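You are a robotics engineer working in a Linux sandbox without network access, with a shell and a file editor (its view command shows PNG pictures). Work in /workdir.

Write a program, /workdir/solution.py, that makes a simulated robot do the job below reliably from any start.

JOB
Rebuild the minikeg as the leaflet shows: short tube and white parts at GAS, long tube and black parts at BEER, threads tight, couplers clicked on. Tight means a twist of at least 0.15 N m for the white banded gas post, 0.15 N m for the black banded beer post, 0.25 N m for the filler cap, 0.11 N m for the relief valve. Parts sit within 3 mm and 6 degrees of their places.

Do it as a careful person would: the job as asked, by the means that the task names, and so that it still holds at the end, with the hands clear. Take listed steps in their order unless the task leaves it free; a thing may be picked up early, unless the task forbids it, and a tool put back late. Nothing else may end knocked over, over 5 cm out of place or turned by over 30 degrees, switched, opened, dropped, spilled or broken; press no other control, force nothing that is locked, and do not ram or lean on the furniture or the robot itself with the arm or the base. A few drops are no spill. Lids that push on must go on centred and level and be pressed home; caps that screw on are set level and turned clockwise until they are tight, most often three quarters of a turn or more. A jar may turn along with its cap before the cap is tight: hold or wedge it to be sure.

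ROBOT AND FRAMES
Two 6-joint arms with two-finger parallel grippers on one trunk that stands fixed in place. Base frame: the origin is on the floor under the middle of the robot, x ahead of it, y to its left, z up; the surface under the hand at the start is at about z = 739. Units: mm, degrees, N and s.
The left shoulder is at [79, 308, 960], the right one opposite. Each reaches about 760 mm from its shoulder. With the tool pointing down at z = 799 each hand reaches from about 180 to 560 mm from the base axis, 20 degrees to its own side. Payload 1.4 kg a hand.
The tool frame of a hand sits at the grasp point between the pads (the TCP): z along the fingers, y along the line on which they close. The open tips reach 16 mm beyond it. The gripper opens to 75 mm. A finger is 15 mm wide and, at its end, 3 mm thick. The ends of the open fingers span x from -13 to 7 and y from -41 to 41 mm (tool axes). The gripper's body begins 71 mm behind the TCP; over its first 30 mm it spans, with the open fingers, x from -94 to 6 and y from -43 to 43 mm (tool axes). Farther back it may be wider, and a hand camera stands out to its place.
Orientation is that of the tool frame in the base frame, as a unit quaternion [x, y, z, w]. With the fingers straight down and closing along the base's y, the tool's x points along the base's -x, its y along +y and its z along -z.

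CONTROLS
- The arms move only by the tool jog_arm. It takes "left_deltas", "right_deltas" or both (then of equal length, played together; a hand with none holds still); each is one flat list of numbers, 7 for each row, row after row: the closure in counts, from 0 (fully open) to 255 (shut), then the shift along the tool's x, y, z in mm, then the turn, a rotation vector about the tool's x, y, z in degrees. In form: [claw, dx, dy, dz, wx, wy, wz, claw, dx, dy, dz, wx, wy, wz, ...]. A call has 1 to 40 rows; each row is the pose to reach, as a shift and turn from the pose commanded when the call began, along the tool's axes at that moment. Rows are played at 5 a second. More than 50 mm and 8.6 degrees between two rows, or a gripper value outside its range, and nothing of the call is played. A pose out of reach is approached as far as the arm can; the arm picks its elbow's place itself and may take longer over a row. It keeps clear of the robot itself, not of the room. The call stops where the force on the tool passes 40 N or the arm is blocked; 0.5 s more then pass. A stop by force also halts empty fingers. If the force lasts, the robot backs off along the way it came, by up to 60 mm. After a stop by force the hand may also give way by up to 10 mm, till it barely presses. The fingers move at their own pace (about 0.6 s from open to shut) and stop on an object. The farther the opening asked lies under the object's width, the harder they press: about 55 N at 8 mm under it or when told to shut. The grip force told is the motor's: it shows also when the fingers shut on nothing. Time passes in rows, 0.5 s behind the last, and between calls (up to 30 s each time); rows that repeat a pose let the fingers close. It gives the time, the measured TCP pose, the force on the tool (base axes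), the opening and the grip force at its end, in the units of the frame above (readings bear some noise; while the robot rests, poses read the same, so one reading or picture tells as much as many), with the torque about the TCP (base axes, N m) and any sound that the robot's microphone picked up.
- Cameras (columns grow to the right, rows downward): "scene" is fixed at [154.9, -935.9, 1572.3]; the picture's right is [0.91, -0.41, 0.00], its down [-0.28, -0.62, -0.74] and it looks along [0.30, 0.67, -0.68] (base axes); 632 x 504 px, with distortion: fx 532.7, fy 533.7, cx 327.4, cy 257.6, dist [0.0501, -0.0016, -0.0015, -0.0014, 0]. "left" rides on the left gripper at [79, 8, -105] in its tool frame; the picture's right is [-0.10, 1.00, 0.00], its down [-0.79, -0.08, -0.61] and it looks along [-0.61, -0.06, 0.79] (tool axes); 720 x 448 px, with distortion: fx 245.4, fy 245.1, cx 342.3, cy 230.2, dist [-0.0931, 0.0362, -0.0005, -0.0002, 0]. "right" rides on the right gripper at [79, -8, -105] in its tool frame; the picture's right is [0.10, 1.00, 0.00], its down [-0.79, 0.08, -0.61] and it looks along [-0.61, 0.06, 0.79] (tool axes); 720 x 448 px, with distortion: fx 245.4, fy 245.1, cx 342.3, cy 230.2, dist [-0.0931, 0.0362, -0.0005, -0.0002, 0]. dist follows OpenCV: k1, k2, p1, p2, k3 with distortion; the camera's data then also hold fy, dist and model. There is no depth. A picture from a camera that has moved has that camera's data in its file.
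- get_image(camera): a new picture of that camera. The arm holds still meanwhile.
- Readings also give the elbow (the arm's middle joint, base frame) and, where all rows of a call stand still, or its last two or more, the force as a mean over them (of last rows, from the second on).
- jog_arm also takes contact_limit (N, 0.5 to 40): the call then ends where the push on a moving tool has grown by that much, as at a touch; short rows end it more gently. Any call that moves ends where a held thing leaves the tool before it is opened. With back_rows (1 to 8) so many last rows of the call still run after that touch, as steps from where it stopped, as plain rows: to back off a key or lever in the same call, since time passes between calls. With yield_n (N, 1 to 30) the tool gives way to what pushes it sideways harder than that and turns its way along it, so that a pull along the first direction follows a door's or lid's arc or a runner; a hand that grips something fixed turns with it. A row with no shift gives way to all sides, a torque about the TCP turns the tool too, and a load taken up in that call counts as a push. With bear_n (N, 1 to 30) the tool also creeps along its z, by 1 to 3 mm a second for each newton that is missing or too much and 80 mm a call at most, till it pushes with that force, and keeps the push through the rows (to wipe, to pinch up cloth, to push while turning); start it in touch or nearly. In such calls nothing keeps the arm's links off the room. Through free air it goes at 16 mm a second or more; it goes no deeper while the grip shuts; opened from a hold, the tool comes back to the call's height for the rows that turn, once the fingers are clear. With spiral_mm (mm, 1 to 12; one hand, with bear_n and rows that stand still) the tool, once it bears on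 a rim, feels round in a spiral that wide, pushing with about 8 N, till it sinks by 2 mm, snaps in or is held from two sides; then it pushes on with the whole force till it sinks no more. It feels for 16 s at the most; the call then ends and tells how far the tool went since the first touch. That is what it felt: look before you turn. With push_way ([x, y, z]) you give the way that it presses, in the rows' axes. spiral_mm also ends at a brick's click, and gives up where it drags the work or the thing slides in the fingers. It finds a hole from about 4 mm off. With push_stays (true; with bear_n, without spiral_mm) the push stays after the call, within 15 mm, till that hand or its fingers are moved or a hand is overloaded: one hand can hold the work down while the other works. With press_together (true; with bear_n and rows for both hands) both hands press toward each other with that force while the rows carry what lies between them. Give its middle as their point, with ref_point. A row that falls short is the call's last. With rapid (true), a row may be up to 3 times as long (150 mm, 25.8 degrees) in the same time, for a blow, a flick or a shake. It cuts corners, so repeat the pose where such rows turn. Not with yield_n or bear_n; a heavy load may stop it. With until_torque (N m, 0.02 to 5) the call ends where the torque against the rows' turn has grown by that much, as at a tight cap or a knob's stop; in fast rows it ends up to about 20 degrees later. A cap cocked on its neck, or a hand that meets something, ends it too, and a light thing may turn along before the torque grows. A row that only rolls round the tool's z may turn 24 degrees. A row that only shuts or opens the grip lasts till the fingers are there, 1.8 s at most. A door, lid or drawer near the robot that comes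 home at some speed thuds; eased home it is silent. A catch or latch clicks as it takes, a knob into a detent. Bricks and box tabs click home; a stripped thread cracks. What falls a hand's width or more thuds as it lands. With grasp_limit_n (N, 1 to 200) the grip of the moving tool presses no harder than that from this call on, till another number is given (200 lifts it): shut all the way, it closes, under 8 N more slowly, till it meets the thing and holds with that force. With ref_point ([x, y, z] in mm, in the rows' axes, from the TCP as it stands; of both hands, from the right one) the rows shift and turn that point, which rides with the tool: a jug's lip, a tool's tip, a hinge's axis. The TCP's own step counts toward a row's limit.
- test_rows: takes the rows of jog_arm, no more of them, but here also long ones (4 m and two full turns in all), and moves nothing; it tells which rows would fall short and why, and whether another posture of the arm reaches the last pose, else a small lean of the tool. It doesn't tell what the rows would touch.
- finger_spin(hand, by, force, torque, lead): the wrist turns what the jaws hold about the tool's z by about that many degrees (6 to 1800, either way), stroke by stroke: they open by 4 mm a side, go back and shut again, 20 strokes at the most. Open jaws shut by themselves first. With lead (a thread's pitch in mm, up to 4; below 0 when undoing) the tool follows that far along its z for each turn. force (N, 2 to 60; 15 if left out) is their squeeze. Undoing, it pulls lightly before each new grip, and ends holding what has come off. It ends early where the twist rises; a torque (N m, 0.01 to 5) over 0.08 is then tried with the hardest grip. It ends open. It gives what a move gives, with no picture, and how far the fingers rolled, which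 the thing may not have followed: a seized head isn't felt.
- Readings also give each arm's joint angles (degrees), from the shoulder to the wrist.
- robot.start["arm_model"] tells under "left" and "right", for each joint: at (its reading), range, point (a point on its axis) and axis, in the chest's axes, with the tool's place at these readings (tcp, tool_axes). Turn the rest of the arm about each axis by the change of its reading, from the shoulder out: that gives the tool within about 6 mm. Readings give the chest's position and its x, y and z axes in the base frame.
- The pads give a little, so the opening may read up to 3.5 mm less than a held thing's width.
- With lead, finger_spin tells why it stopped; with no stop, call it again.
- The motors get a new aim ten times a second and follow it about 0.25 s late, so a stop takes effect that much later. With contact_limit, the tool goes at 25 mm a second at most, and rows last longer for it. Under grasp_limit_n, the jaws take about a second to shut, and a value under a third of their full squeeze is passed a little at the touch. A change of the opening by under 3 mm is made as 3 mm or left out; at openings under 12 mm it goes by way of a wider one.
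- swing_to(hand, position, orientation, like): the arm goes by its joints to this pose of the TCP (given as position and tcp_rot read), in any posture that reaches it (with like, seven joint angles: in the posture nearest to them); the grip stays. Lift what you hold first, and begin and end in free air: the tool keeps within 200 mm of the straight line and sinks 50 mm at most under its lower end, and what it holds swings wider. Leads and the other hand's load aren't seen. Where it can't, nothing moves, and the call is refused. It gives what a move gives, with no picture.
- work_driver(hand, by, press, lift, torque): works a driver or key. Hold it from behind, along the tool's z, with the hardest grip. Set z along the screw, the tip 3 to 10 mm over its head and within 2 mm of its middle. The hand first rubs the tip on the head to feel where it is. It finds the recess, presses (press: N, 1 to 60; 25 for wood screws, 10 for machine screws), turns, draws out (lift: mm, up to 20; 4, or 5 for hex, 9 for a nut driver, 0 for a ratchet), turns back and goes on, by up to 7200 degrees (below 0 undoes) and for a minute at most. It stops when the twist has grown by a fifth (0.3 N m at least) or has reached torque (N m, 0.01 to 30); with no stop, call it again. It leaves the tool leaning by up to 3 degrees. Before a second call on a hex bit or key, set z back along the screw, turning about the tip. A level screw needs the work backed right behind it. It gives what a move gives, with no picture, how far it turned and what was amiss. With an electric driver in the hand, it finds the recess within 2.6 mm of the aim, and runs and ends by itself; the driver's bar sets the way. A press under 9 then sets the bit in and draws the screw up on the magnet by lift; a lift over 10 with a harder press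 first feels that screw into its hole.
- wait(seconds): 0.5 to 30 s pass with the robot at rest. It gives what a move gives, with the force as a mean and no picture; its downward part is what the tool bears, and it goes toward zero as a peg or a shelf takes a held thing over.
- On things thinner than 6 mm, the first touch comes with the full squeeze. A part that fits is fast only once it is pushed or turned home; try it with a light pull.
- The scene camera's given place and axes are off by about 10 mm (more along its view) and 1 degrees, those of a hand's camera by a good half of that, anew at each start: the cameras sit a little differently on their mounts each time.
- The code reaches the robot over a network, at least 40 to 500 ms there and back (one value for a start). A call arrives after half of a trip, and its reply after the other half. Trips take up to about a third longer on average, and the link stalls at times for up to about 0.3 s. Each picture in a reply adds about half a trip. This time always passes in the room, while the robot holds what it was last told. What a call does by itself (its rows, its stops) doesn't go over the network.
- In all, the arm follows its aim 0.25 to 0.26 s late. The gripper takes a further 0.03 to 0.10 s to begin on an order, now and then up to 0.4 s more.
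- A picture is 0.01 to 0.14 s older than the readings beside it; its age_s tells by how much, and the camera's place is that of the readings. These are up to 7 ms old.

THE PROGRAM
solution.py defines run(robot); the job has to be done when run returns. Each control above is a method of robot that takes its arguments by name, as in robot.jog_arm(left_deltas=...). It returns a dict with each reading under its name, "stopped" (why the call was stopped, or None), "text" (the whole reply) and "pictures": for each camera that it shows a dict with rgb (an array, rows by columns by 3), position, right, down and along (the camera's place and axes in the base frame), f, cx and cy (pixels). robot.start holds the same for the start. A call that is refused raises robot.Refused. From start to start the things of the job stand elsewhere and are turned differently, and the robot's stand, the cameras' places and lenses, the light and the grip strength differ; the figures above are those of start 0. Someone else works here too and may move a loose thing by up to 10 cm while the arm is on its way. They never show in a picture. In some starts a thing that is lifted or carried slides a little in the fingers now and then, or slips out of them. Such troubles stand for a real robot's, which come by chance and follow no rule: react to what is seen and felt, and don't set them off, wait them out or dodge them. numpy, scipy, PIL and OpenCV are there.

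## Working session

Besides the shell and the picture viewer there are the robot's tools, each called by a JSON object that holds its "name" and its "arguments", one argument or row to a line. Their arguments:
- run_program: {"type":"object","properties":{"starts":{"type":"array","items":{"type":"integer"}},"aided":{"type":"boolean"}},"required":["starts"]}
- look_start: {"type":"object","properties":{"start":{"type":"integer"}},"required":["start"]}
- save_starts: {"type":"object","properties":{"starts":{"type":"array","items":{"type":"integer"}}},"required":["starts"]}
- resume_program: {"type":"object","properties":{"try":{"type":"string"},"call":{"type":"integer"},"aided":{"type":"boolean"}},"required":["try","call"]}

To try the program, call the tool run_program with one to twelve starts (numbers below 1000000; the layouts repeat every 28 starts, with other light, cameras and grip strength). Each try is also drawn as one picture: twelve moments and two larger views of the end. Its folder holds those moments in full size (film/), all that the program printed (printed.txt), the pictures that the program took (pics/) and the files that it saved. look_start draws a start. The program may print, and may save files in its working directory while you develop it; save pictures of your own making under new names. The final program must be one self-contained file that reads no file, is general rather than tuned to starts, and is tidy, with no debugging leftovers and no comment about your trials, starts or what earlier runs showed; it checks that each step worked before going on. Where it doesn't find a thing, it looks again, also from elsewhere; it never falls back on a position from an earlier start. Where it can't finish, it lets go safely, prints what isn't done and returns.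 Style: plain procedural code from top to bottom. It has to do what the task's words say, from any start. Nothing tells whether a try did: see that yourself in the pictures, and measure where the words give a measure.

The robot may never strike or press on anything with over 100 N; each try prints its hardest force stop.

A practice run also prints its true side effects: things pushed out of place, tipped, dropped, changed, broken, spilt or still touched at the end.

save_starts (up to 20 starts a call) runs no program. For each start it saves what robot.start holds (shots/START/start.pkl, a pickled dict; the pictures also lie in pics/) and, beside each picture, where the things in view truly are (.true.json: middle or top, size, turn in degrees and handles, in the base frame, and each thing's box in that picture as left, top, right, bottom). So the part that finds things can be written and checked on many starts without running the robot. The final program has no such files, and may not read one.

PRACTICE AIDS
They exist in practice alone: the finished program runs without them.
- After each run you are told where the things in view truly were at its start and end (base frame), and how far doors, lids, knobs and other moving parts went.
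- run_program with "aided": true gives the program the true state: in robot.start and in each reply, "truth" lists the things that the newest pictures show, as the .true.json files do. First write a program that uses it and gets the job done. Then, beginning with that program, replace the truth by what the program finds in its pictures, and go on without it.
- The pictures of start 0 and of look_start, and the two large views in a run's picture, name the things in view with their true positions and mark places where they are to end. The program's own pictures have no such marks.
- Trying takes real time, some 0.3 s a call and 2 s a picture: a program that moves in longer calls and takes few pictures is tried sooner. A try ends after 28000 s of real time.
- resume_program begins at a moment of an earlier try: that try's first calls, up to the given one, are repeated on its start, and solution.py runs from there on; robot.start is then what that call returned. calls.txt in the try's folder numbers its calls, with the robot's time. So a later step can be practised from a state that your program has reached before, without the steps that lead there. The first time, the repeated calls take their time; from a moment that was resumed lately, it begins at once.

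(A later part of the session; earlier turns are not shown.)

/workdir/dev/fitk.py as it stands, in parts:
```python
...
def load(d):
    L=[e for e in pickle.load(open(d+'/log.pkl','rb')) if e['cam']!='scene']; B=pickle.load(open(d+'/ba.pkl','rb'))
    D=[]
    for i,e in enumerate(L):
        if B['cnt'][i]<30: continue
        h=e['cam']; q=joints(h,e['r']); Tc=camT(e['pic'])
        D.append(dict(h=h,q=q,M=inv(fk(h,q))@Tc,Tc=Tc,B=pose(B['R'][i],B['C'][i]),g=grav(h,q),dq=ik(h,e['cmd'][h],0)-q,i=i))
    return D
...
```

```bash
cd /workdir; cat src/10_geometry.py src/20_hand.py src/50_motion.py
```

```text
import functools
import itertools

import cv2
import numpy as np
from scipy.spatial import ConvexHull
from scipy.spatial.transform import Rotation

HANDS = ("left", "right")
OTHER = {"left": "right", "right": "left"}
MIRROR = {"left": -1, "right": 1}
X, Y, Z = np.eye(3)
RANDOM = np.random.default_rng(0)


# ---------------------------------------------------------------- geometry

def unit(v):
    v = np.asarray(v, float)
    return v / (np.linalg.norm(v, axis=-1, keepdims=True) + 1e-12)


def norm(v):
    return np.linalg.norm(v, axis=-1)


def cos_sin(degrees):
    return np.cos(np.radians(degrees)), np.sin(np.radians(degrees))


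def rx(degrees):
    c, s = cos_sin(degrees)
    return np.array([[1, 0, 0], [0, c, -s], [0, s, c]])


def ry(degrees):
    c, s = cos_sin(degrees)
    return np.array([[c, 0, s], [0, 1, 0], [-s, 0, c]])


def rz(degrees):
    c, s = cos_sin(degrees)
    return np.array([[c, -s, 0], [s, c, 0], [0, 0, 1]])


def pose(R=np.eye(3), p=(0, 0, 0)):
    T = np.eye(4)
    T[:3, :3], T[:3, 3] = R, p
    return T


def shift(p):
    return pose(p=p)


def inverse(T):
    return pose(T[:3, :3].T, -T[:3, :3].T @ T[:3, 3])


def apply(T, points):
    return np.asarray(points, float) @ T[:3, :3].T + T[:3, 3]


def from_step(step):
    """The pose for a shift in mm and a rotation vector in degrees."""
    return pose(cv2.Rodrigues(np.radians(np.asarray(step[3:], float)))[0], step[:3])


def to_step(T):
    return np.r_[T[:3, 3], Rotation.from_matrix(T[:3, :3]).as_rotvec(degrees=True)]


def heading(v):
    return np.degrees(np.arctan2(v[1], v[0]))


def angle(a, b):
    return np.degrees(np.arccos(np.clip(unit(a) @ unit(b), -1, 1)))


def wrap(degrees):
    return (degrees + 180) % 360 - 180


def turn_onto(a, b):
    """The least rotation that takes direction a to direction b."""
    return from_step(np.r_[0, 0, 0, unit(np.cross(a, b)) * angle(a, b)])[:3, :3]


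def turned_about(spot, degrees, T):
    return shift(spot) @ pose(rz(degrees)) @ shift(-spot) @ T


def corners(xs, ys, zs):
    return np.array(list(itertools.product(xs, ys, zs)), float)


# ---------------------------------------------------------------- kinematics

# Joint angles are counted as on the right arm; the left arm is its mirror image.
ARM_BASE = {"left": np.array([60, 300, 960.0]), "right": np.array([60, -300, 960.0])}
SHOULDER, UPPER_ARM, FOREARM, FOREARM_BEND, WRIST = 20.0, 264.0, 252.24, 13.76, 74.0
WRIST_TO_TCP = np.array([44.0, 0.0, 166.4])
JOINT_MIN = np.array([-120, -45, 26, -88, -80, -118.0])
JOINT_MAX = np.array([120, 118, 172, 88, 80, 118.0])
LINK_WEIGHTS = np.array([14.4, 9.6, 4.6, 3.9, 6.9])


def chain(hand, q):
    """The tool's pose, and a point and the axis of each joint."""
    base = rz(q[0])
    shoulder = ARM_BASE[hand] + base[:, 0] * SHOULDER
    elbow = shoulder + base @ ry(q[1])[:, 2] * UPPER_ARM
    wrist = elbow + base @ ry(q[1] + q[2] - FOREARM_BEND)[:, 2] * FOREARM
    link = base @ ry(q[1] + q[2] + q[3])
    cuff = wrist + link[:, 2] * WRIST
    R = link @ rx(q[4]) @ rz(q[5])
    points = np.array([ARM_BASE[hand], shoulder, elbow, wrist, cuff, cuff])
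    axes = np.array([Z, base[:, 1], base[:, 1], base[:, 1], link[:, 0], R[:, 2]])
    return pose(R, cuff + R @ WRIST_TO_TCP), points, axes


def forward(hand, q):
    return chain(hand, q)[0]


def within_limits(q, margin):
    return np.all(q > JOINT_MIN + margin) and np.all(q < JOINT_MAX - margin)


def solve(hand, T):
    """Joint angles for a tool pose; an arm that is too short is stretched straight."""
    cuff = T[:3, 3] - T[:3, :3] @ WRIST_TO_TCP - ARM_BASE[hand]
    q1 = heading(cuff)
    R = rz(-q1) @ T[:3, :3]
    pitch = np.degrees(np.arctan2(R[0, 2], R[2, 2])) % 360
    q5 = np.degrees(np.arcsin(np.clip(-R[1, 2], -1, 1)))
    q6 = heading((ry(pitch) @ rx(q5)).T @ R[:, 0])
    c, s = cos_sin(pitch)
    out, up = np.hypot(*cuff[:2]) - SHOULDER - WRIST * s, cuff[2] - WRIST * c
    cosine = np.clip((out ** 2 + up ** 2 - UPPER_ARM ** 2 - FOREARM ** 2) / (2 * UPPER_ARM * FOREARM), -1, 1)
    bend = np.arccos(cosine)
    q2 = np.degrees(np.arctan2(out, up) - np.arctan2(FOREARM * np.sin(bend), UPPER_ARM + FOREARM * cosine))
    q3 = np.degrees(bend) + FOREARM_BEND
    return np.array([q1, q2, q3, pitch - q2 - q3, q5, q6])


def gravity_torque(hand, q):
    T, points, axes = chain(hand, q)
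    middles = np.vstack([(points[1:4] + points[2:5]) / 2, points[4] + np.outer([30, 80], T[:3, 2])])
    arms = middles[None] - points[:, None]
    lever = arms[..., 0] * axes[:, 1:2] - arms[..., 1] * axes[:, 0:1]
    return np.triu(lever, -1) @ LINK_WEIGHTS / 1000


# ---------------------------------------------------------------- the hands and where they truly are

CAMERA_MOUNT = {"left": from_step([78.93, 7.53, -103.81, -28.44, -31.41, 91.75]),
                "right": from_step([78.15, -6.80, -104.14, -30.55, -27.73, 81.10])}
# Sections through a finger in tool axes: z, front x, back x, thickness.
FINGER = np.array([[16.3, 4.3, -10.8, 3.4], [6.3, 4.7, -19.8, 4.9], [-3.7, 5.1, -26.5, 6.2], [-13.7, 5.6, -32.9, 7.9],
                   [-23.7, 6.0, -39.3, 11.8], [-33.7, 6.4, -45.9, 15.4], [-43.7, 6.8, -53.2, 19.2], [-53.7, 7.2, -70.0, 22.6]])
# An arm's errors, six numbers each: joint offsets, joint sag per N m, the step of its foot, the step of its camera.
ERROR_MEAN = np.array([[0, 0.3, -0.5, 0.5, 0, 0], [0, 0.04, 0.1, 0.3, 0.3, 0], [-1, 0, 1, 0, 0, 0], [0] * 6])
ERROR_SPREAD = np.array([[0.7, 0.7, 0.7, 3, 2, 2.6], [0.001, 0.015, 0.05, 0.2, 0.2, 0.001], [1.5, 1.5, 1.5, 0.35, 0.35, 0.01],
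                         [3.5, 3.5, 7.5, 0.45, 0.45, 0.45]])
# The readings are trimmed to be about right in the usual posture, but by no more than so many degrees at any joint.
USUAL_POSTURE, MOST_TRIM = np.array([0, 20, 100, 60, 0, 0.0]), 7.8
errors = {hand: ERROR_MEAN.copy() for hand in HANDS}


def bent(hand, q, error):
    return q + error[0] + error[1] * gravity_torque(hand, q)


@functools.lru_cache(64)
def trim(hand, *numbers):
    """The step by which the readings of an arm with these errors are trimmed."""
    error = np.reshape(numbers, (4, 6))
    miss = (forward(hand, USUAL_POSTURE) - forward(hand, bent(hand, USUAL_POSTURE, error)))[:3, 3]
    return shift(ARM_BASE[hand] + miss) @ from_step(error[2]) @ shift(-ARM_BASE[hand])


def trimmed(hand, q, step):
    change = wrap(solve(hand, step @ forward(hand, q)) - q)
    return q + change * MOST_TRIM / max(MOST_TRIM, np.abs(change).max())


def true_joints(hand, q, error):
    return trimmed(hand, bent(hand, q, error), trim(hand, *error.flat))


def tool_at(hand, q, error=None):
    """Where the tool truly is when the motors read q."""
    return forward(hand, true_joints(hand, q, errors[hand] if error is None else error))


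def joints_for(hand, T, margin=6.0):
    """What the motors read when the tool truly is at T, or None if that is out of reach."""
    error, wanted = errors[hand], solve(hand, T)
    if wanted[2] < FOREARM_BEND + 4 or not within_limits(wanted - error[0], margin - 10):
        return None
    q = trimmed(hand, wanted, inverse(trim(hand, *error.flat)))
    q = 2 * q - bent(hand, q, error)
    for _ in range(8):
        miss = wanted - true_joints(hand, q, error) if within_limits(q, margin - 2) else 0
        q = q + miss
        if np.abs(miss).max() < 0.03:
            break
    return q if within_limits(q, margin) else None


def mount(hand, error=None):
    return CAMERA_MOUNT[hand] @ from_step((errors[hand] if error is None else error)[3])


def finger_piece(first, last, side):
    return np.vstack([corners((front, back), (0, side * thick), [z]) for z, front, back, thick in FINGER[first:last + 1]])


# Convex pieces of a hand: the side of the finger that they ride on (0: none), and their corners.
HAND_PIECES = [(side, piece) for side in (-1, 1) for piece in
               (finger_piece(0, 3, side), finger_piece(3, 7, side), corners((-94, 8), (0, side * 27), (-71, -53)))]
HAND_PIECES += [(0, corners((-94, 8), (-43, 43), (-101, -60))), (0, corners((-74, -14), (-30, 30), (-200, -101))),
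                (0, corners((-14, 76), (-11, 11), (-128, -114))), (0, apply(pose(ry(-38), (87.5, 0, -118)), corners((-11, 11), (-19, 19), (-12, 12))))]
HAND_PLANES = [(side, np.unique(ConvexHull(piece).equations.round(5), axis=0)) for side, piece in HAND_PIECES]


def hand_hulls(tool, gap, margin):
    return [(tool @ shift(Y * side * gap / 2), planes, margin) for side, planes in HAND_PLANES]


def finger_outline(hand, gap):
    """The fingers' edges as the hand's own camera sees them."""
    rows = [line([7.5, MIRROR[hand] * -10 - 8, -60.2], [7.5, MIRROR[hand] * -10 + 8, -60.2], -1, 1.5)] if gap > 70 else []
    for side in (-1, 1):
        z, front, back, thick = FINGER.T
        outer = np.c_[front, side * (gap / 2 + thick), z]
        inner = np.c_[back, side * (gap / 2 + 1.3) + 0 * z, z]
        rows += [line(a, b, -side) for a, b in zip(outer, outer[1:])]
        rows += [line(a, b, side) for a, b in zip(inner, inner[1:-1]) if gap > 30]
        rows.append(line([front[0], side * (gap / 2 + 1.2) - 0.5, z[0]], [front[0], side * (gap / 2 + 1.2) + 0.5, z[0]], -1, 0.3))
    return np.vstack(rows)


def make_view(name, picture, joints, gaps):
    """A picture together with the arms' state when it was taken."""
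    U, _, V = np.linalg.svd(np.c_[picture["right"], picture["down"], picture["along"]])
    view = dict(name=name, rgb=np.array(picture["rgb"], np.uint8), camera=pose(U @ V, picture["position"]), cylinders=[],
                lens={key: np.asarray(picture[key], float) for key in ("f", "fy", "cx", "cy", "dist")}, q=joints, gap=gaps)
    view["brightness"] = float(np.median(view["rgb"][::8, ::8]))
    return place_view(view)


def place_view(view, margin=1.0):
    """Puts the view's camera and the hands that block it where the calibration says they were."""
    view["hulls"] = []
    for hand in HANDS:
        tool = tool_at(hand, view["q"][hand])
        if hand == view["name"]:
            view["camera"] = tool @ mount(hand)
            view["hulls"] += hand_hulls(tool, view["gap"][hand], margin / 2)[:-2]
        else:
            view["hulls"] += hand_hulls(tool, view["gap"][hand], margin)
    return view


def read_joints(hand, readings):
    """The motors' angles, sharpened by the tool pose that is read with them."""
    a, sign = readings[hand + "_joint angles"], MIRROR[hand]
    q = np.array([sign * a[0], a[1], a[3], a[4], sign * (a[5] - 90), sign * a[6]])
    T, points, axes = chain(hand, q)
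    J = np.r_[np.radians(np.cross(axes, T[:3, 3] - points)).T, axes.T, np.eye(6)]
    turn = Rotation.from_quat(readings[hand + "_tcp_rot"]) * Rotation.from_matrix(T[:3, :3].T)
    miss = np.r_[readings[hand + "_position"] - T[:3, 3], turn.as_rotvec(degrees=True), np.zeros(6)]
    return q + np.linalg.lstsq(J, miss, rcond=None)[0]


# ---------------------------------------------------------------- keeping clear of things

class Trouble(Exception):
    """A step didn't go as planned."""


robot_link = dict(robot=None, readings=None)
arms = {hand: dict(q=None, play=np.zeros(6), aim=None, sure=True, claw=0, held=None, way=[]) for hand in HANDS}
# Things to keep clear of, by name: a pose and half sizes, (radius, height) of a cylinder or (x, y, z) of a box.
PLATFORM, WALL = (shift((30, 0, 830)), (130, 480, 30)), (2000, 2000, 2000)
obstacles = {"platform": PLATFORM, "trunk": (shift((-60, 0, 1200)), (110, 400)),
             "bench": (shift((500, 0, 650)), (900, 1500, 100)), "unseen": (shift((500, 0, 790)), (900, 1500, 100)),
             "back wall": (shift(X * (600 + WALL[0])), WALL), "next bench": (shift(-Y * (760 + WALL[1])), WALL)}
# The room's frame lies at the bench's front left corner.
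room = {}
NOMINAL_BENCH, BENCH_SIZE, ARM_MARGIN = 739.0, (750, 1290), 12.0
# The robot itself keeps its hands this far from the platform.
PLATFORM_GUARD = 9.0


def surface_points(piece, spacing):
    hull = ConvexHull(piece)
    weights = np.array([(a, b, 24 - a - b) for a in range(25) for b in range(25 - a)]) / 24
    points = np.vstack([piece[hull.vertices]] + [weights @ piece[face] for face in hull.simplices])
    first = np.unique(np.floor(points / spacing), axis=0, return_index=True)[1]
    return np.vstack([piece[hull.vertices], points[first]])


HAND_POINTS = np.vstack([np.c_[points, np.full(len(points), side)] for side, piece in HAND_PIECES
                         for points in [surface_points(piece, 6 if piece[:, 2].max() > 0 else 16)]])


def tool(hand):
    return tool_at(hand, arms[hand]["q"] + arms[hand]["play"])


def gap(hand):
    return robot_link["readings"][hand + "_gripper_width"]


def bench_z():
    return NOMINAL_BENCH if keg["pose"] is None else keg["pose"][2, 3] - LID_HEIGHT


def from_edge(points):
    """How far these points lie inside the bench's edges."""
    local = apply(inverse(room["corner"]), points)[..., :2] * [1, -1]
    return np.minimum(local, BENCH_SIZE - local).min(-1)


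def arm_balls(hand, q):
    """Rows of middle and radius that cover an arm as far as its wrist."""
    _, points, axes = chain(hand, true_joints(hand, q, errors[hand]))
    middles = np.vstack([np.linspace(points[1], points[2], 7)[1:], np.linspace(points[2], points[3], 7), points[4], points[4] - 55 * axes[4]])
    return np.c_[middles, np.r_[np.full(6, 45), np.full(7, 58), 42, 42]]


def hand_points(T, opening):
    return apply(T, HAND_POINTS[:, :3] + np.outer(HAND_POINTS[:, 3], Y * opening / 2))


def distance_to(obstacle, points):
    T, half = obstacle
    local = np.abs((points - T[:3, 3]) @ T[:3, :3])
    excess = (local if len(half) == 3 else np.c_[np.hypot(local[:, 0], local[:, 1]), local[:, 2]]) - half
    return norm(np.maximum(excess, 0)) + np.minimum(excess.max(1), 0)


def surroundings(hand, ignore=(), other_arm=True):
    """All that the hand has to keep clear of."""
    things = [obstacle for name, obstacle in obstacles.items() if name not in ignore]
    things += [(shift(ARM_BASE[side] - 20 * Z), (55, 55)) for side in HANDS if side != hand]
    if keg["pose"] is not None:
        things += [(T @ shift(Z * ((low + high) / 2 + 3 * (high > 0))), (radius, (high - low) / 2)) for T, radius, low, high in keg_cylinders(keg["pose"])]
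    return things + arm_shapes(OTHER[hand], arms[OTHER[hand]]["q"]) if other_arm else things


def arm_shapes(hand, q):
    T, held = tool_at(hand, q), arms[hand]["held"]
    shapes = [(shift(ball[:3]), (ball[3] + ARM_MARGIN, ball[3] + ARM_MARGIN)) for ball in arm_balls(hand, q)]
    for side, piece in HAND_PIECES:
        shapes.append((T @ shift((piece.max(0) + piece.min(0) + Y * side * gap(hand)) / 2), np.ptp(piece, axis=0) / 2 + ARM_MARGIN))
    return shapes + ([bounds(held["kind"], T @ held["grip"])] if held else [])


def clearance(hand, q, things, opening, load=None):
    """The least distance of the arm, the hand and a load's balls from the things."""
    T, arm = tool_at(hand, q), arm_balls(hand, q)
    groups = [np.c_[hand_points(T, opening), np.zeros(len(HAND_POINTS))], arm[3:]]
    if load is not None:
        groups.append(np.c_[apply(T, load[:, :3]), load[:, 3]])
    own = np.vstack([arm[:5], np.r_[ARM_BASE[hand] - 20 * Z, 65]])
    least = min(60.0, (norm(groups[0][::4, None, :3] - own[:, :3]) - own[:, 3]).min())
    if groups[0][:, 0].min() < 240:
        allowed = distance_to(PLATFORM, hand_points(forward(hand, q), opening)).min() - PLATFORM_GUARD
        least = min(least, allowed, 4 * allowed)
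    middles, sizes = np.array([T[:3, 3] for T, _ in things]), np.array([sum(h * h for h in half) ** 0.5 for _, half in things])
    for balls in groups:
        middle = balls[:, :3].mean(0)
        far = norm(middles - middle) - sizes - (norm(balls[:, :3] - middle) + balls[:, 3]).max()
        for k in np.argsort(far):
            if far[k] < least:
                least = min(least, (distance_to(things[k], balls[:, :3]) - balls[:, 3]).min())
    return least


def plan_way(hand, goal):
    """Corner points in joint space of a free way to the goal."""
    start, held = arms[hand]["q"], arms[hand]["held"]
    things, load = surroundings(hand), balls_of(held["kind"], held["grip"]) if held else None
    ends = [(forward(hand, q)[:3, 3], clearance(hand, q, things, gap(hand), load) - 2) for q in (start, goal)]

    def space(q):
        place, least = forward(hand, q)[:3, 3], clearance(hand, q, things, gap(hand), load)
        return max(least, 4) if least > min([25.0] + [first + 0.15 * max(norm(place - end) - 15, 0) for end, first in ends]) else 0

    def free(a, b):
        length, share = np.abs(b - a) @ [9, 9, 7, 4, 3, 2] + 1, 0.0
        while share < 1:
            step = space(a + share * (b - a))
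            if not step:
                return False
            share += step / length
        return True

    def lifted(q):
        T = shift(Z * RANDOM.uniform(0, 90)) @ tool_at(hand, q) @ shift(-Z * max(0, RANDOM.uniform(-60, 60)))
        return [via for via in [joints_for(hand, T, 3)] if via is not None and RANDOM.random() < 0.7]

    for boldness in np.r_[0, np.linspace(0.01, 1.5, 500)]:
        way = [start, goal]
        if boldness:
            way_back = arms[hand]["way"][-2::-1][:RANDOM.integers(1, 6)] if RANDOM.random() < 0.3 * boldness else []
            first, last = [start] + (way_back or lifted(start)), lifted(goal) + [goal]
            shares = np.sort(RANDOM.beta(0.7, 0.7, RANDOM.integers(3)))[:, None]
            lifts = RANDOM.uniform(0, 30, (len(shares), 2)) @ [[0, -1, 0, 0.7, 0, 0], [0, 0, -1, 0.7, 0, 0]]
            vias = first[-1] + shares * (last[0] - first[-1]) + boldness ** 0.5 * lifts + boldness ** 2 * RANDOM.normal(0, [8, 6, 12, 15, 15, 15], lifts.shape)
            way = first + list(np.clip(vias, JOINT_MIN + 5, JOINT_MAX - 5)) + last
        legs = list(zip(way, way[1:]))
        if all(space(a + share * (b - a)) for share in (0.5, 1, 0.2, 0.8) for a, b in legs) and all(free(a, b) for a, b in legs):
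            return way
    raise Trouble("no free way for the %s arm" % hand)


# ---------------------------------------------------------------- moving

# How far each joint trails its aim through friction, and how far the link trails the motor, in degrees.
FRICTION = np.array([0.22, 0.65, 0.6, 0.48, 0.42, 0.35])
PLAY = np.array([0.14, 0.06, 0.0, 0.0, 0.06, 0.04])
PARKED = {"left": np.array([20, -20, 95, 76, 0, 0.0]), "right": np.array([-45, -20, 95, 76, 0, 0.0])}


def take_readings(readings):
    robot_link["readings"] = readings
    for hand, arm in arms.items():
        q = read_joints(hand, readings)
        if arm["q"] is None:
            arm["aim"] = q
        else:
            arm["play"] = np.clip(arm["play"] - 0.5 * (q - arm["q"]), -PLAY, PLAY)
        arm["q"] = q
    return readings


def call(control, **arguments):
    robot = robot_link["robot"]
    try:
        return take_readings(getattr(robot, control)(**arguments))
    except robot.Refused as refusal:
        raise Trouble("refused: %s" % refusal)


def look(name):
    picture = robot_link["robot"].get_image(camera=name)["pictures"][name]
    view = make_view(name, picture, {hand: arms[hand]["q"] + arms[hand]["play"] for hand in HANDS}, {hand: gap(hand) for hand in HANDS})
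    view["cylinders"] = [] if keg["pose"] is None else keg_cylinders(keg["pose"])
    return view


def lose_aim(hand):
    """The robot has changed the arm's aim by itself; it lies near where the arm is."""
    arms[hand].update(aim=arms[hand]["q"], sure=False)


def send(hand, aims, **options):
    """Plays joint aims as rows, with more rows put between those that lie too far apart."""
    arm = arms[hand]
    rows, last = [], arm["aim"]
    limits = np.array([48, 8.3]) * (3 if options.get("rapid") else 1)
    for aim in aims:
        step = to_step(inverse(forward(hand, last)) @ forward(hand, aim))
        rows += list(np.linspace(last, aim, int(max(norm(step.reshape(2, 3)) / limits)) + 2)[1:])
        last = aim
    for first in range(0, len(rows), 40):
        back = inverse(forward(hand, arm["aim"]))
        deltas = np.ravel([np.r_[arm["claw"], to_step(back @ forward(hand, q))] for q in rows[first:first + 40]])
        reply = call("jog_arm", **{hand + "_deltas": deltas.tolist()}, **options)
        arm["aim"] = rows[first:first + 40][-1]
        if "out of reach" in reply["text"]:
            reply["stopped"] = "out of reach"
        if reply["stopped"]:
            lose_aim(hand)
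            break
    return reply


def follow(hand, path, free=True, **options):
    """Leads the joints along a path, aiming ahead of each by its friction."""
    arm = arms[hand]
    lead, aims = arm["aim"] - arm["q"], []
    for before, q in zip([arm["q"]] + list(path), path):
        pace = np.tanh(np.abs(q - before) / 0.12)
        lead = (1 - pace) * 0.7 * lead + pace * np.sign(q - before) * FRICTION
        aims.append(q + lead)
    reply = send(hand, aims + aims[-1:], **options)
    if free and not reply["stopped"]:
        surprise = arm["q"] + lead - arm["aim"]
        arm["aim"] = arm["aim"] + surprise - np.clip((0.8 if arm["sure"] else 0.3) * surprise, -1.5 * FRICTION, 1.5 * FRICTION)
        arm["sure"] = True
    return reply


def eased(count):
    """Shares of a way, in steps of at most 1 / count, that begin and end slowly."""
    n = int(np.ceil(count + 1.5))
    steps = np.minimum(1, np.minimum(np.arange(1, n + 1) / 2, np.arange(n, 0, -1) / 3))
    return np.cumsum(steps) / steps.sum()


def travel(hand, goal):
    """Takes the arm through free air to these joint angles."""
    for _ in range(3):
        way = arms[hand]["way"] = plan_way(hand, goal)
        fine = np.vstack([np.linspace(a, b, 12) for a, b in zip(way, way[1:])])
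        poses = [forward(hand, q) for q in fine]
        steps = np.array([norm(to_step(inverse(a) @ b).reshape(2, 3)) for a, b in zip(poses, poses[1:])])
        rows = np.r_[0, np.cumsum((steps / ([40, 12] if arms[hand]["held"] else [55, 18])).max(1))]
        path = np.array([np.interp(eased(rows[-1]) * rows[-1], rows, joint) for joint in fine.T]).T
        reply = follow(hand, path, rapid=True)
        if reply["stopped"]:
            raise Trouble("stopped on the way: %s" % reply["stopped"])
        if np.abs(arms[hand]["q"] - goal).max() < 4:
            return
    raise Trouble("the %s arm doesn't get there" % hand)


def travel_to_any(hand, goals):
    """Takes the arm to one of the first of these postures that it can get to."""
    for index in (0, 1, 2, 4, 7, 11, 17, 25, 40):
        try:
            if index < len(goals):
                return travel(hand, goals[index])
        except Trouble:
            note("  no way to", index)
            continue
    raise Trouble("the %s arm finds no place to look from" % hand)


def straight(hand, A, B, speed=60.0, margin=2.0):
    """Joint angles row by row along the straight way between two tool poses, or None."""
    step = to_step(inverse(A) @ B)
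    path = [joints_for(hand, A @ from_step(step * share), margin) for share in eased(max(norm(step[:3]) * 5 / speed, norm(step[3:]) / 7))]
    return None if any(q is None for q in path) else path


def glide(hand, T, speed=60.0, **options):
    """Moves the tool straight to T."""
    path = straight(hand, tool(hand), T, speed)
    if path is None:
        raise Trouble("out of reach for the %s arm" % hand)
    play = np.clip(arms[hand]["play"] - 0.5 * (path[-1] - arms[hand]["q"]), -PLAY, PLAY)
    return follow(hand, [q - play for q in path], **options)


def settle(hand, point, target, tolerance=0.5, tries=8, vertical=0.3):
    """Nudges shoulder and wrist till a point that rides with the tool is at the target; gives the miss, in which height counts less."""
    arm, used, weights = arms[hand], [1, 3, 4], np.array([1, 1, vertical])
    for attempt in range(tries + 1):
        here = apply(tool(hand), point)
        miss = (target - here) * weights
        if attempt == tries or norm(miss) < tolerance * (1 + 0.1 * attempt):
            return norm(miss)
        _, points, axes = chain(hand, arm["q"])
        J = (np.radians(np.cross(axes, here - points)) * weights).T[:, used]
        change = np.zeros(6)
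        change[used] = np.linalg.solve(J.T @ J + np.diag([1.5, 0.2, 0.2]), J.T @ miss)
        lead = arm["aim"] - arm["q"]
        ahead = np.sign(change) * np.maximum(np.sign(change) * lead, 0.55 * FRICTION)
        aim = arm["q"] + np.where(np.abs(change) > 0.06, ahead + 0.8 * change, 0.7 * lead)
        send(hand, [aim, aim])


def set_jaws(hand, opening, **options):
    arms[hand]["claw"] = float(np.clip(255 * (1 - opening / 75), 0, 255))
    return send(hand, [arms[hand]["aim"]], **options)


def aimed(yaw, tilt=0.0, lean=0.0):
    """A tool attitude: straight down with the camera looking toward yaw, then fingers swung that way by tilt and aside by lean."""
    return rz(yaw) @ ry(180 - tilt) @ rx(lean)


def unfold(hand):
    """Draws the hand's camera out from under the shoulder of an arm that is folded up."""
    q = arms[hand]["q"]
    if q[1] < JOINT_MIN[1] + 5:
        follow(hand, np.linspace(q, q + [0, 25, -8, -28, 0, 0], 8)[1:])
        park(hand)


def park(hand):
    """Takes the arm to its own side; the other arm goes first if it is in the way."""
    if np.abs(arms[hand]["q"] - PARKED[hand]).max() > 4:
        try:
            travel(hand, PARKED[hand])
        except Trouble:
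            note("  park both")
            for side in (OTHER[hand], hand):
                travel(side, PARKED[side])
```

```bash
cd /workdir; cat src/90_job.py dev/harness.py dev/q14.py dev/off.py; cat dev/c1.py
```

```text
# ---------------------------------------------------------------- the job

# The parts in the leaflet's order, each with its place on the lid.
PLACES = {"short tube": GAS, "long tube": BEER, "gas poppet": GAS, "beer poppet": BEER, "gas post": GAS, "beer post": BEER,
          "ring": NECK, "cap": NECK, "valve": NECK, "gas coupler": GAS, "beer coupler": BEER}
# The twist in N m at which each thread is tight.
TWISTS = {"gas post": 0.15, "beer post": 0.15, "cap": 0.25, "valve": 0.11}


def clear_hands():
    """Gets both hands empty and out of the way."""
    for hand in HANDS:
        if arms[hand]["held"] and gap(hand) < 2.5:
            arms[hand]["held"] = None
    for hand in sorted(HANDS, key=lambda hand: arms[hand]["held"] is not None):
        if not arms[hand]["held"]:
            send(hand, [arms[hand]["q"]])
            set_jaws(hand, gap(hand) + SLACK)
        if clearance(hand, arms[hand]["q"], surroundings(hand), gap(hand)) < 20 and straight(hand, tool(hand), backed(tool(hand))):
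            glide(hand, backed(tool(hand)))
        if arms[hand]["held"]:
            put_away(hand)
        park(hand)


def locate(name, remaining):
    """Sees to it that the part is on the map, and lays the ring elsewhere if the part may lie inside it."""
    relocate_keg()
    if name not in parts:
        find_on_lid(name)
    if name not in parts:
        survey(remaining, [])
    if "poppet" in name and "ring" in (neighbours(name, 8) if name in parts else parts):
        move_aside("ring")
        survey(remaining, [])
    if name not in parts:
        raise Trouble("the %s isn't to be seen" % name)


def set_in_place(name, remaining):
    """Brings a loose part from wherever it is to its place on the keg."""
    kind, place = kind_of(name), PLACES[name]
    heights, sunk = HEIGHTS[kind], "tube" in kind
    locate(name, remaining)
    hand = fetch(name, on_keg(place, heights["mouth"]))
    insert(hand, place)
    T = inspect(kind, place, [heights["rest"], heights["mouth"]], 1 if sunk else 4)
    if T is None and not sunk:
        raise Trouble("the %s hasn't stayed in its place" % name)
    if T is not None and T[2, 3] > on_keg(place, heights["mouth"] - 2.5)[2, 3]:
        put_down_on_map(name, kind, T)
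        raise Trouble("the %s sits too high" % name)


def make_fast(name, attempt):
    """Screws or clicks on a part that rests in its place."""
    kind, place = kind_of(name), PLACES[name]
    rest, seat = HEIGHTS[kind]["rest"], HEIGHTS[kind]["seat"]
    relocate_keg()
    if kind in TWISTS and not screw_down(kind, on_keg(place, rest), TWISTS[kind]):
        raise Trouble("the %s doesn't get tight" % name)
    if "coupler" in kind and not press_home(kind, on_keg(place, rest), attempt % 2):
        raise Trouble("the %s doesn't click" % name)
    T = inspect(kind, place, [seat, rest]) if kind in TWISTS else None
    if T is not None and T[2, 3] > on_keg(place, seat + 3)[2, 3]:
        raise Trouble("the %s isn't all the way down" % name)


def with_retries(count, action):
    for attempt in range(count):
        try:
            if attempt:
                clear_hands()
            return action(attempt)
        except Exception as trouble:
            note("TROUBLE", trouble, *[] if isinstance(trouble, Trouble) else [traceback.format_exc()])
            print("Setback:", trouble)
            if attempt == count - 1:
                raise


def rebuild(remaining):
    while remaining:
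        name = remaining[0]
        with_retries(6, lambda attempt: set_in_place(name, remaining))
        checkpoint("in " + name)
        with_retries(3, lambda attempt: make_fast(name, attempt))
        keg["fitted"].append((kind_of(name), PLACES[name], HEIGHTS[kind_of(name)]["seat"]))
        remaining.pop(0)
        checkpoint(name)


def run(robot):
    remaining = list(PLACES)
    try:
        survey(remaining, look_round(robot))
        checkpoint("survey")
        check_map()
        rebuild(remaining)
    except Exception as trouble:
        note("GIVE UP", traceback.format_exc())
        print("Giving up:", trouble)
    try:
        clear_hands()
    except Trouble as trouble:
        print("The hands aren't parked:", trouble)
    print("Not done: " + ", ".join(remaining) if remaining else "The keg is rebuilt.")

# ================= dev harness
import pickle, time, os, traceback, copy
np.set_printoptions(precision=2, suppress=True, linewidth=170)
LOG = dict(views=[], calls=[], notes=[], n=0)
class Proxy:
    def __init__(s, robot): s.r = robot; s.start = robot.start; s.Refused = robot.Refused
    def __getattr__(s, name):
        def f(**kw):
            LOG['n'] += 1
            r = getattr(s.r, name)(**kw)
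            if r.get('truth'): LOG['truth'] = r['truth']
            LOG['calls'].append(dict(n=LOG['n'], name=name, kw={k: (v if 'deltas' not in k else len(v) // 7) for k, v in kw.items()}, r={k: v for k, v in r.items() if k != 'pictures'}, aim={h: arms[h]['aim'] for h in HANDS}))
            return r
        return f
_look = look
def look(name):
    v = _look(name)
    v['n'] = LOG['n']; v['truth'] = LOG.get('truth')
    LOG['views'].append(dict({k: x for k, x in v.items() if k not in ('rgb', 'hulls')}, errors=copy.deepcopy(errors), keg=copy.deepcopy(keg), held={h: copy.deepcopy(arms[h]['held']) for h in HANDS}))
    return v
def note(*a):
    t = '%4d %6.1f ' % (LOG['n'], robot_link['readings']['clock']) + ' '.join(('%.2f' % x) if isinstance(x, float) else str(x) for x in a)
    open('notes.txt', 'a').write(t + '\n')
STATE = ('errors', 'keg', 'sightings', 'arms', 'obstacles', 'parts', 'progress', 'first_views', 'tints', 'room')
def checkpoint(tag):
    st = {k: globals()[k] for k in STATE if k in globals()}
    st['first_views'] = {k: dict(v, rgb=np.zeros(v['rgb'].shape[:2] + (0,))) for k, v in first_views.items()}
    pickle.dump((LOG['n'], st), open('ck_%s.pkl' % tag, 'wb')); note('CHECKPOINT', tag)
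    pickle.dump(LOG, open('log.pkl', 'wb'))
def restore(path, robot=None):
    n, st = pickle.load(open(path, 'rb'))
    for k, v in st.items():
        g = globals()[k]; g.clear(); (g.update if isinstance(g, dict) else g.extend)(v)
    LOG['n'] = n
    if robot is not None:
        robot_link['robot'] = robot
        robot_link['readings'] = [c['r'] for c in pickle.load(open(os.path.dirname(path) + '/log.pkl', 'rb'))['calls'] if c['n'] <= n and 'clock' in c['r']][-1]
job=run
def run(robot):
    t0 = time.process_time(); t1 = time.time()
    try:
        main(Proxy(robot))
    except Exception:
        print(traceback.format_exc()[-1500:])
    checkpoint('end')
    import resource; print('cpu %.0f real %.0f calls %d MB %d' % (time.process_time() - t0, time.time() - t1, LOG['n'], resource.getrusage(0).ru_maxrss/1024))
KIND={'short gas tube':'short tube','long beer tube':'long tube','poppet valve':'poppet','white banded gas post':'gas post','black banded beer post':'beer post','sealing ring':'ring','filler cap':'cap','relief valve':'valve','gas coupler':'gas coupler','beer coupler':'beer coupler'}
def truth_frame(th):
    k=[t for t in th if t['name']=='minikeg'][0]
    return inverse(pose(rz(k['yaw']),np.array(k['centre'])+[0,0,LID_HEIGHT-75]))
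def map_from_truth(views):
    th={}
    for c in LOG['calls']:
        for t in c['r'].get('truth') or []: th[t['name'],tuple(np.round(np.array(t['centre'])/8)) if 'poppet' in t['name'] else 0]=t
    th=list(th.values()); F=keg['pose']@truth_frame(th)
    for t in th:
        if t['name'] in KIND:
            k=KIND[t['name']]; mk=lambda yaw: F@pose(rz(yaw)@ry(t['tilt']),t['centre'])@shift(-Z*length_of(k)/2)
            T=mk(t['yaw'])
            if t['tilt']>45 and k in ('valve','poppet','short tube'):
                vs=sorted(views,key=lambda v:-coverage(v,middle_of(k,T)+corners((-20,20),(-20,20),[0])).min())[:4]
                T=max([fit_part(vs,k,mk(y),[1.5,1.5,1,1,1,6],(4,2)) for y in range(0,360,15)],key=lambda f:f['match'])['pose']
            put_down_on_map(k+('2' if k in parts else ''),k,T)
        elif t['name']!='minikeg': obstacles[t['name']]=(F@pose(rz(t['yaw']),t['centre']),np.array(t['size'])/2)
    del obstacles['unseen'],obstacles['beyond']
    obstacles['bench']=(shift((500,0,bench_z()-100)),(900,1500,100))
def tell(*kinds):
    th=LOG.get('truth')
    if not th: return
    if not [t for t in th if t['name']=='minikeg']: return note('no keg in truth')
    F=truth_frame(th)
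    for t in th:
        if KIND.get(t['name']) in kinds and norm(apply(F,t['centre'])[:2])<85: note('TRUTH',t['name'],apply(F,t['centre'])-Z*length_of(KIND[t['name']])/2,'tilt',t['tilt'],'yaw',t['yaw'])
        if t['name']=='minikeg' and 'keg' in kinds: note('TRUTH keg',t['centre'],t['yaw'])
def sounds(r): return [l for l in r['text'].split('\n') if not l.startswith(('left','right','chest','clock','stopped'))]
def peek(hand,*kind): look(hand); tell(*kind)
def where(hand,place,tag=''):
    P=inverse(on_keg(place,0))@tool(hand)@arms[hand]['held']['grip']; r=robot_link['readings']
    note(tag,'tip',P[:3,3],'axis',np.degrees(P[:2,2]),'F',r[hand+'_force'],'w',gap(hand),r['stopped'],sounds(r))
_search_part=search_part
def search_part(views,kind,T,spread,pivot=None):
    f=_search_part(views,kind,T,spread,pivot)
    LOG.setdefault('fits',[]).append(dict(n=LOG['n'],views=[(v['n'],v['camera']) for v in views],kind=kind,start=T,spread=spread,pivot=pivot,fit=dict(pose=f[0],match=f[1])))
    return f
def versus(kind,P):
    th=LOG.get('truth')
    if not th or not [t for t in th if t['name']=='minikeg']: return
    F=truth_frame(th); P=inverse(keg['pose'])@P; m=middle_of(kind,P)
    ts=[t for t in th if KIND.get(t['name'])==kind]
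    if ts:
        t=min(ts,key=lambda t:norm(apply(F,t['centre'])-m)); note('  versus',kind,'end',P[:3,3],'tilt %.0f/%d'%(angle(P[:3,2],Z),t['tilt']),'err',m-apply(F,t['centre']))
NAMES=['short tube','long tube','gas poppet','beer poppet','gas post','beer post','ring','cap','valve','gas coupler','beer coupler']
def check_map():
    if 'truth' not in LOG: return
    th={}
    for c in LOG['calls']:
        for t in c['r'].get('truth') or []: th[t['name'],tuple(np.round(np.array(t['centre'])/8)) if 'poppet' in t['name'] else 0]=t
    th=list(th.values()); F=keg['pose']@truth_frame(th)
    o=['%s %.0f'%(n[:7],min(norm(apply(F,t['centre'])-middle_of(p['kind'],p['pose'])) for t in th if KIND.get(t['name'])==p['kind'])) for n,p in parts.items()]
    note('MAP',*o)
__name__='x'; exec(open('/workdir/dev/p2.py').read())
class Stop(Exception): pass
def note(*a): print(*a); raise Stop
for s in (38,178):
  for rm in ([],['cap'],['cap','ring']):
    setup(s); [take_off_map(n) for n in rm]; t=time.time()
    try: drag_out('beer post')
    except Stop: print(s,rm,neighbours('beer post',150),'%.0fs'%(time.time()-t))
import glob,pickle,sys,time,json,os
sys.path.insert(0,'/workdir/dev')
for _f in sorted(glob.glob('/workdir/src/*.py')): exec(compile(open(_f).read(),_f,'exec'))
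from mont import mont
np.set_printoptions(precision=2,suppress=True,linewidth=170)
def overlay(view,sets,centre=None,half=60,scale=4,gamma=1):
    im=view['rgb'][...,::-1]
    im=(255*(np.clip(im,0,255)/255)**gamma).astype(np.uint8)
    if centre is None: u0=v0=0
    else:
        c=pixels(view,centre); u0,v0=int(np.clip(c[0],0,im.shape[1]))-half,int(np.clip(c[1],0,im.shape[0]))-half
        im=cv2.copyMakeBorder(im,half,half,half,half,0)[v0+half:v0+3*half,u0+half:u0+3*half]
    im=cv2.resize(im,None,fx=scale,fy=scale,interpolation=cv2.INTER_CUBIC)
    for P,col in zip(sets,[(0,255,0),(0,0,255),(255,255,0),(255,0,255)]*9):
        for u,v in np.clip((pixels(view,P)-[u0,v0]+.5)*scale-.5,-99,9999): cv2.circle(im,(int(round(u)),int(round(v))),0 if scale<2 else 1,col,-1)
    return im[::-1,::-1].copy() if view['name']!='scene' else im
def start_truth(s):
    th={}
    for c in ('scene','left','right'):
        for t in json.load(open(f'/workdir/shots/{s}/pics/000_{c}.true.json'))['things']: th[t['name'],tuple(t['centre'])]=t
    return list(th.values())
def load_run(d, ck='end'):
    d=d if os.path.isdir(d) else '/workdir/runs/'+d
    L=pickle.load(open(d+'/log.pkl','rb'))
    n,st=pickle.load(open(d+'/ck_%s.pkl'%ck,'rb'))
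    for k,v in st.items():
        if k in globals():
            g=globals()[k]; g.clear(); (g.update if isinstance(g,dict) else g.extend)(v)
    robot_link['readings']=[c['r'] for c in L['calls'] if c['n']<=n and 'clock' in c['r']][-1]
    L['dir']=d
    fs=sorted(glob.glob(d+'/pics/*.png'),key=lambda f:int(os.path.basename(f).split('_')[0]))
    for v,f in zip(L['views'][::-1],fs[::-1]): v['file']=f; assert v['name'] in f
    return L
def get_view(L,v,replace=True):
    if isinstance(v,int): v=[x for x in L['views'] if x['n']==v][0]
    f=v['file']
    v=dict(v,rgb=cv2.imread(f)[...,::-1].copy())
    v['brightness']=float(np.median(v['rgb'][::8,::8]))
    if not replace: errors.update(v['errors']); keg.update(v['keg'])
    place_view(v)
    if keg['pose'] is not None: v['cylinders']=keg_cylinders(keg['pose'])
    return v
def run_truth(L):
    th={}
    for c in L['calls']:
        for t in c['r'].get('truth') or []: th[t['name'],tuple(t['centre'])]=t
    return list(th.values())
def truth_frame(th):
    k=[t for t in th if t['name']=='minikeg'][0]
    return keg['pose']@inverse(pose(rz(k['yaw']),np.array(k['centre'])+[0,0,LID_HEIGHT-75]))
KIND={'short gas tube':'short tube','long beer tube':'long tube','poppet valve':'poppet','white banded gas post':'gas post','black banded beer post':'beer post','sealing ring':'ring','filler cap':'cap','relief valve':'valve','gas coupler':'gas coupler','beer coupler':'beer coupler'}
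def truth_pose(t,F,yaw=None):
    R=rz(t['yaw'] if yaw is None else yaw)@ry(t['tilt'])
    return F@pose(R,t['centre'])@shift(-Z*length_of(KIND[t['name']])/2)
def note(*a): pass
def outline_pts(v,kind,T):
    P=apply(T,part_outline(kind)(apply(inverse(T),v['camera'][:3,3]))[:,:3]); return P[visible(v,P)]
def zoom(v,c,mm=30,px=320,sets=(),up=Z,gamma=1):
    """virtual camera looking at c"""
    e=v['camera'][:3,3]; f=unit(c-e); r=unit(np.cross(f,up)); d=np.cross(f,r)
    g=np.linspace(-mm,mm,px); P=c+g[None,:,None]*r+g[:,None,None]*d
    im=sample(v['rgb'],pixels(v,P),cv2.INTER_CUBIC)[...,::-1]
    im=(255*(np.clip(im,0,255)/255)**gamma).astype(np.uint8).copy()
    for Q,col in zip(sets,[(0,255,0),(0,0,255),(255,255,0),(255,0,255)]*9):
        w=np.asarray(Q).reshape(-1,3)-e; w=w*(norm(c-e)/(w@f))[:,None]
        for a,b in np.clip((np.c_[w@r,w@d]+mm)/(2*mm)*(px-1),-9,9999): cv2.circle(im,(int(round(a)),int(round(b))),1 if px/mm>7 else 0,col,-1)
    cv2.putText(im,str(v.get('n','')),(2,12),0,.45,(0,255,255),1)
    return im
# c1.py run ck hand n... : joints and clearance by obstacle
exec(open('/workdir/dev/off.py').read())
L=load_run(sys.argv[1],sys.argv[2]); h=sys.argv[3]
print(errors[h])
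for n in map(int,sys.argv[4:]):
    r=[c['r'] for c in L['calls'] if c['n']<=n and 'clock' in c['r']][-1]; robot_link['readings']=r
    for s in HANDS: arms[s]['q']=read_joints(s,r)
    q=arms[h]['q']; th=dict({k:[v] for k,v in obstacles.items()},other=arm_shapes(OTHER[h],arms[OTHER[h]]['q']),keg=surroundings(h,tuple(obstacles),False)[1:])
    o=sorted((round(float(clearance(h,q,v,gap(h)))),k) for k,v in th.items())
    print(n,q.round(1),tool_at(h,q)[:3,3].round(0),o[:3],[l for l in r['text'].split('\n') if 'allow' in l or 'short' in l][:1])
```

```bash
cd /workdir; cat dev/p2.py; ls shots/38/pics runs/041_start10 ; python3 -c "
import json
for s in (38,178):
  for c in ('scene',):
    for t in json.load(open(f'shots/{s}/pics/000_{c}.true.json'))['things']: print(s,t['name'],t['centre'],t['size'],t.get('yaw'),t.get('tilt'))
"
```

```text
exec(open('/workdir/dev/off.py').read())
base=dict(obstacles)
GOAL={'short tube':(GAS,15),'long tube':(BEER,15),'poppet':(GAS,17),'poppet2':(BEER,17),'gas post':(GAS,15),'beer post':(BEER,15),'ring':(NECK,23),'cap':(NECK,23),'valve':(NECK,36),'gas coupler':(GAS,41),'beer coupler':(BEER,41)}
FIT={'gas post':('gas post',GAS,0),'beer post':('beer post',BEER,0),'poppet':('poppet',GAS,10.5),'poppet2':('poppet',BEER,10.5),'cap':('cap',NECK,8.5),'valve':('valve',NECK,28.5),'gas coupler':('gas coupler',GAS,21)}
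def setup(s):
    th=start_truth(s); k=[t for t in th if t['name']=='minikeg'][0]
    st=pickle.load(open(f'shots/{s}/start.pkl','rb')); take_readings(st)
    keg['pose']=pose(rz(k['yaw']),np.array(k['centre'])+[0,0,53]); keg['fitted']=[]
    obstacles.clear(); obstacles.update(base); parts.clear(); del obstacles['unseen'],obstacles['back wall']; room['corner']=shift((130,590,bench_z()))
    obstacles['bench']=(shift((500,0,bench_z()-100)),(900,1500,100))
    for t in th:
        if t['name'] in KIND: k=KIND[t['name']]; put_down_on_map(k+('2' if k in parts else ''),k,truth_pose(t,np.eye(4)))
        elif t['name']!='minikeg': obstacles[t['name']]=(pose(rz(t['yaw']),t['centre']),np.array(t['size'])/2)
if __name__=='__main__':
  for s in eval(sys.argv[1]):
    setup(s); out=[]; t=time.time()
    for name,(place,mouth) in GOAL.items():
        if name not in parts: continue
        o=''
        try:
          for k in range(3):
            plan=plan_move(name,parts[name]['pose'],on_keg(place,mouth))
            if plan['cost']<12: break
            plan=plan_detour(name,on_keg(place,mouth)); o+='D%s%.0f'%(plan['hand'][0],plan['style'][0]); o+='[%.0f]'%clearance(plan['hand'],joints_for(plan['hand'],plan['tool']),surroundings(plan['hand'],('bench',name),False),plan['opening']); put_down_on_map(name,parts[name]['kind'],plan['goal'])
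          o+='%s%s/%.0f'%(plan['hand'][0],plan['style'][0],plan['cost'])
        except KeyError: o+='FAIL'
        out.append(o); del obstacles[name]
        if name in FIT: keg['fitted'].append(FIT[name])
    print(s,'%.0fs'%(time.time()-t),' '.join(out),flush=True)
runs/041_start10:
pics

shots/38/pics:
000_left.json
000_left.png
000_left.true.json
000_right.json
000_right.png
000_right.true.json
000_scene.json
000_scene.png
000_scene.true.json
38 minikeg [414.0, -147.0, 813.0] [174.0, 171.0, 152.0] 162.0 0
38 short gas tube [563.0, 1.0, 763.0] [14.0, 14.0, 52.0] -124.0 0
38 poppet valve [393.0, -1.0, 751.0] [11.0, 11.0, 27.0] -98.0 0
38 long beer tube [445.0, 134.0, 808.0] [14.0, 14.0, 130.0] -97.0 0
38 poppet valve [159.0, -70.0, 751.0] [11.0, 11.0, 27.0] -22.0 0
38 sealing ring [184.0, -393.0, 741.0] [55.0, 54.0, 8.0] -26.0 0
38 white banded gas post [245.0, 54.0, 750.0] [26.0, 26.0, 41.0] 0.0 90
38 gas coupler [349.0, -378.0, 751.0] [30.0, 30.0, 60.0] -20.0 94
38 black banded beer post [153.0, -130.0, 750.0] [26.0, 26.0, 41.0] 115.0 90
38 beer coupler [441.0, -433.0, 751.0] [30.0, 30.0, 60.0] -164.0 94
38 filler cap [249.0, -196.0, 751.0] [54.0, 53.0, 28.0] 117.0 0
38 relief valve [310.0, 115.0, 747.0] [21.0, 20.0, 30.0] -124.0 90
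38 parts block [355.0, 102.0, 746.0] [140.0, 50.0, 18.0] -96.0 0
38 tube rack [442.0, 102.0, 755.0] [120.0, 60.0, 36.0] -97.0 0
38 leaflet [627.0, -483.0, 870.0] [420.0, 193.0, 265.0] -96.0 0
178 minikeg [414.0, -147.0, 818.0] [174.0, 171.0, 152.0] 162.0 0
178 short gas tube [563.0, 1.0, 768.0] [14.0, 14.0, 52.0] -124.0 0
178 poppet valve [393.0, -1.0, 755.0] [11.0, 11.0, 27.0] -98.0 0
178 long beer tube [445.0, 134.0, 813.0] [14.0, 14.0, 130.0] -97.0 0
178 poppet valve [159.0, -70.0, 755.0] [11.0, 11.0, 27.0] -22.0 0
178 sealing ring [184.0, -393.0, 746.0] [55.0, 54.0, 8.0] -26.0 0
178 white banded gas post [245.0, 54.0, 754.0] [26.0, 26.0, 41.0] 0.0 90
178 gas coupler [349.0, -378.0, 755.0] [30.0, 30.0, 60.0] -20.0 94
178 black banded beer post [153.0, -130.0, 754.0] [26.0, 26.0, 41.0] 115.0 90
178 beer coupler [441.0, -433.0, 755.0] [30.0, 30.0, 60.0] -164.0 94
178 filler cap [249.0, -196.0, 756.0] [54.0, 53.0, 28.0] 117.0 0
178 relief valve [310.0, 115.0, 752.0] [21.0, 20.0, 30.0] -124.0 90
178 parts block [355.0, 102.0, 751.0] [140.0, 50.0, 18.0] -96.0 0
178 tube rack [442.0, 102.0, 760.0] [120.0, 60.0, 36.0] -97.0 0
178 leaflet [627.0, -483.0, 874.0] [420.0, 193.0, 265.0] -96.0 0
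```

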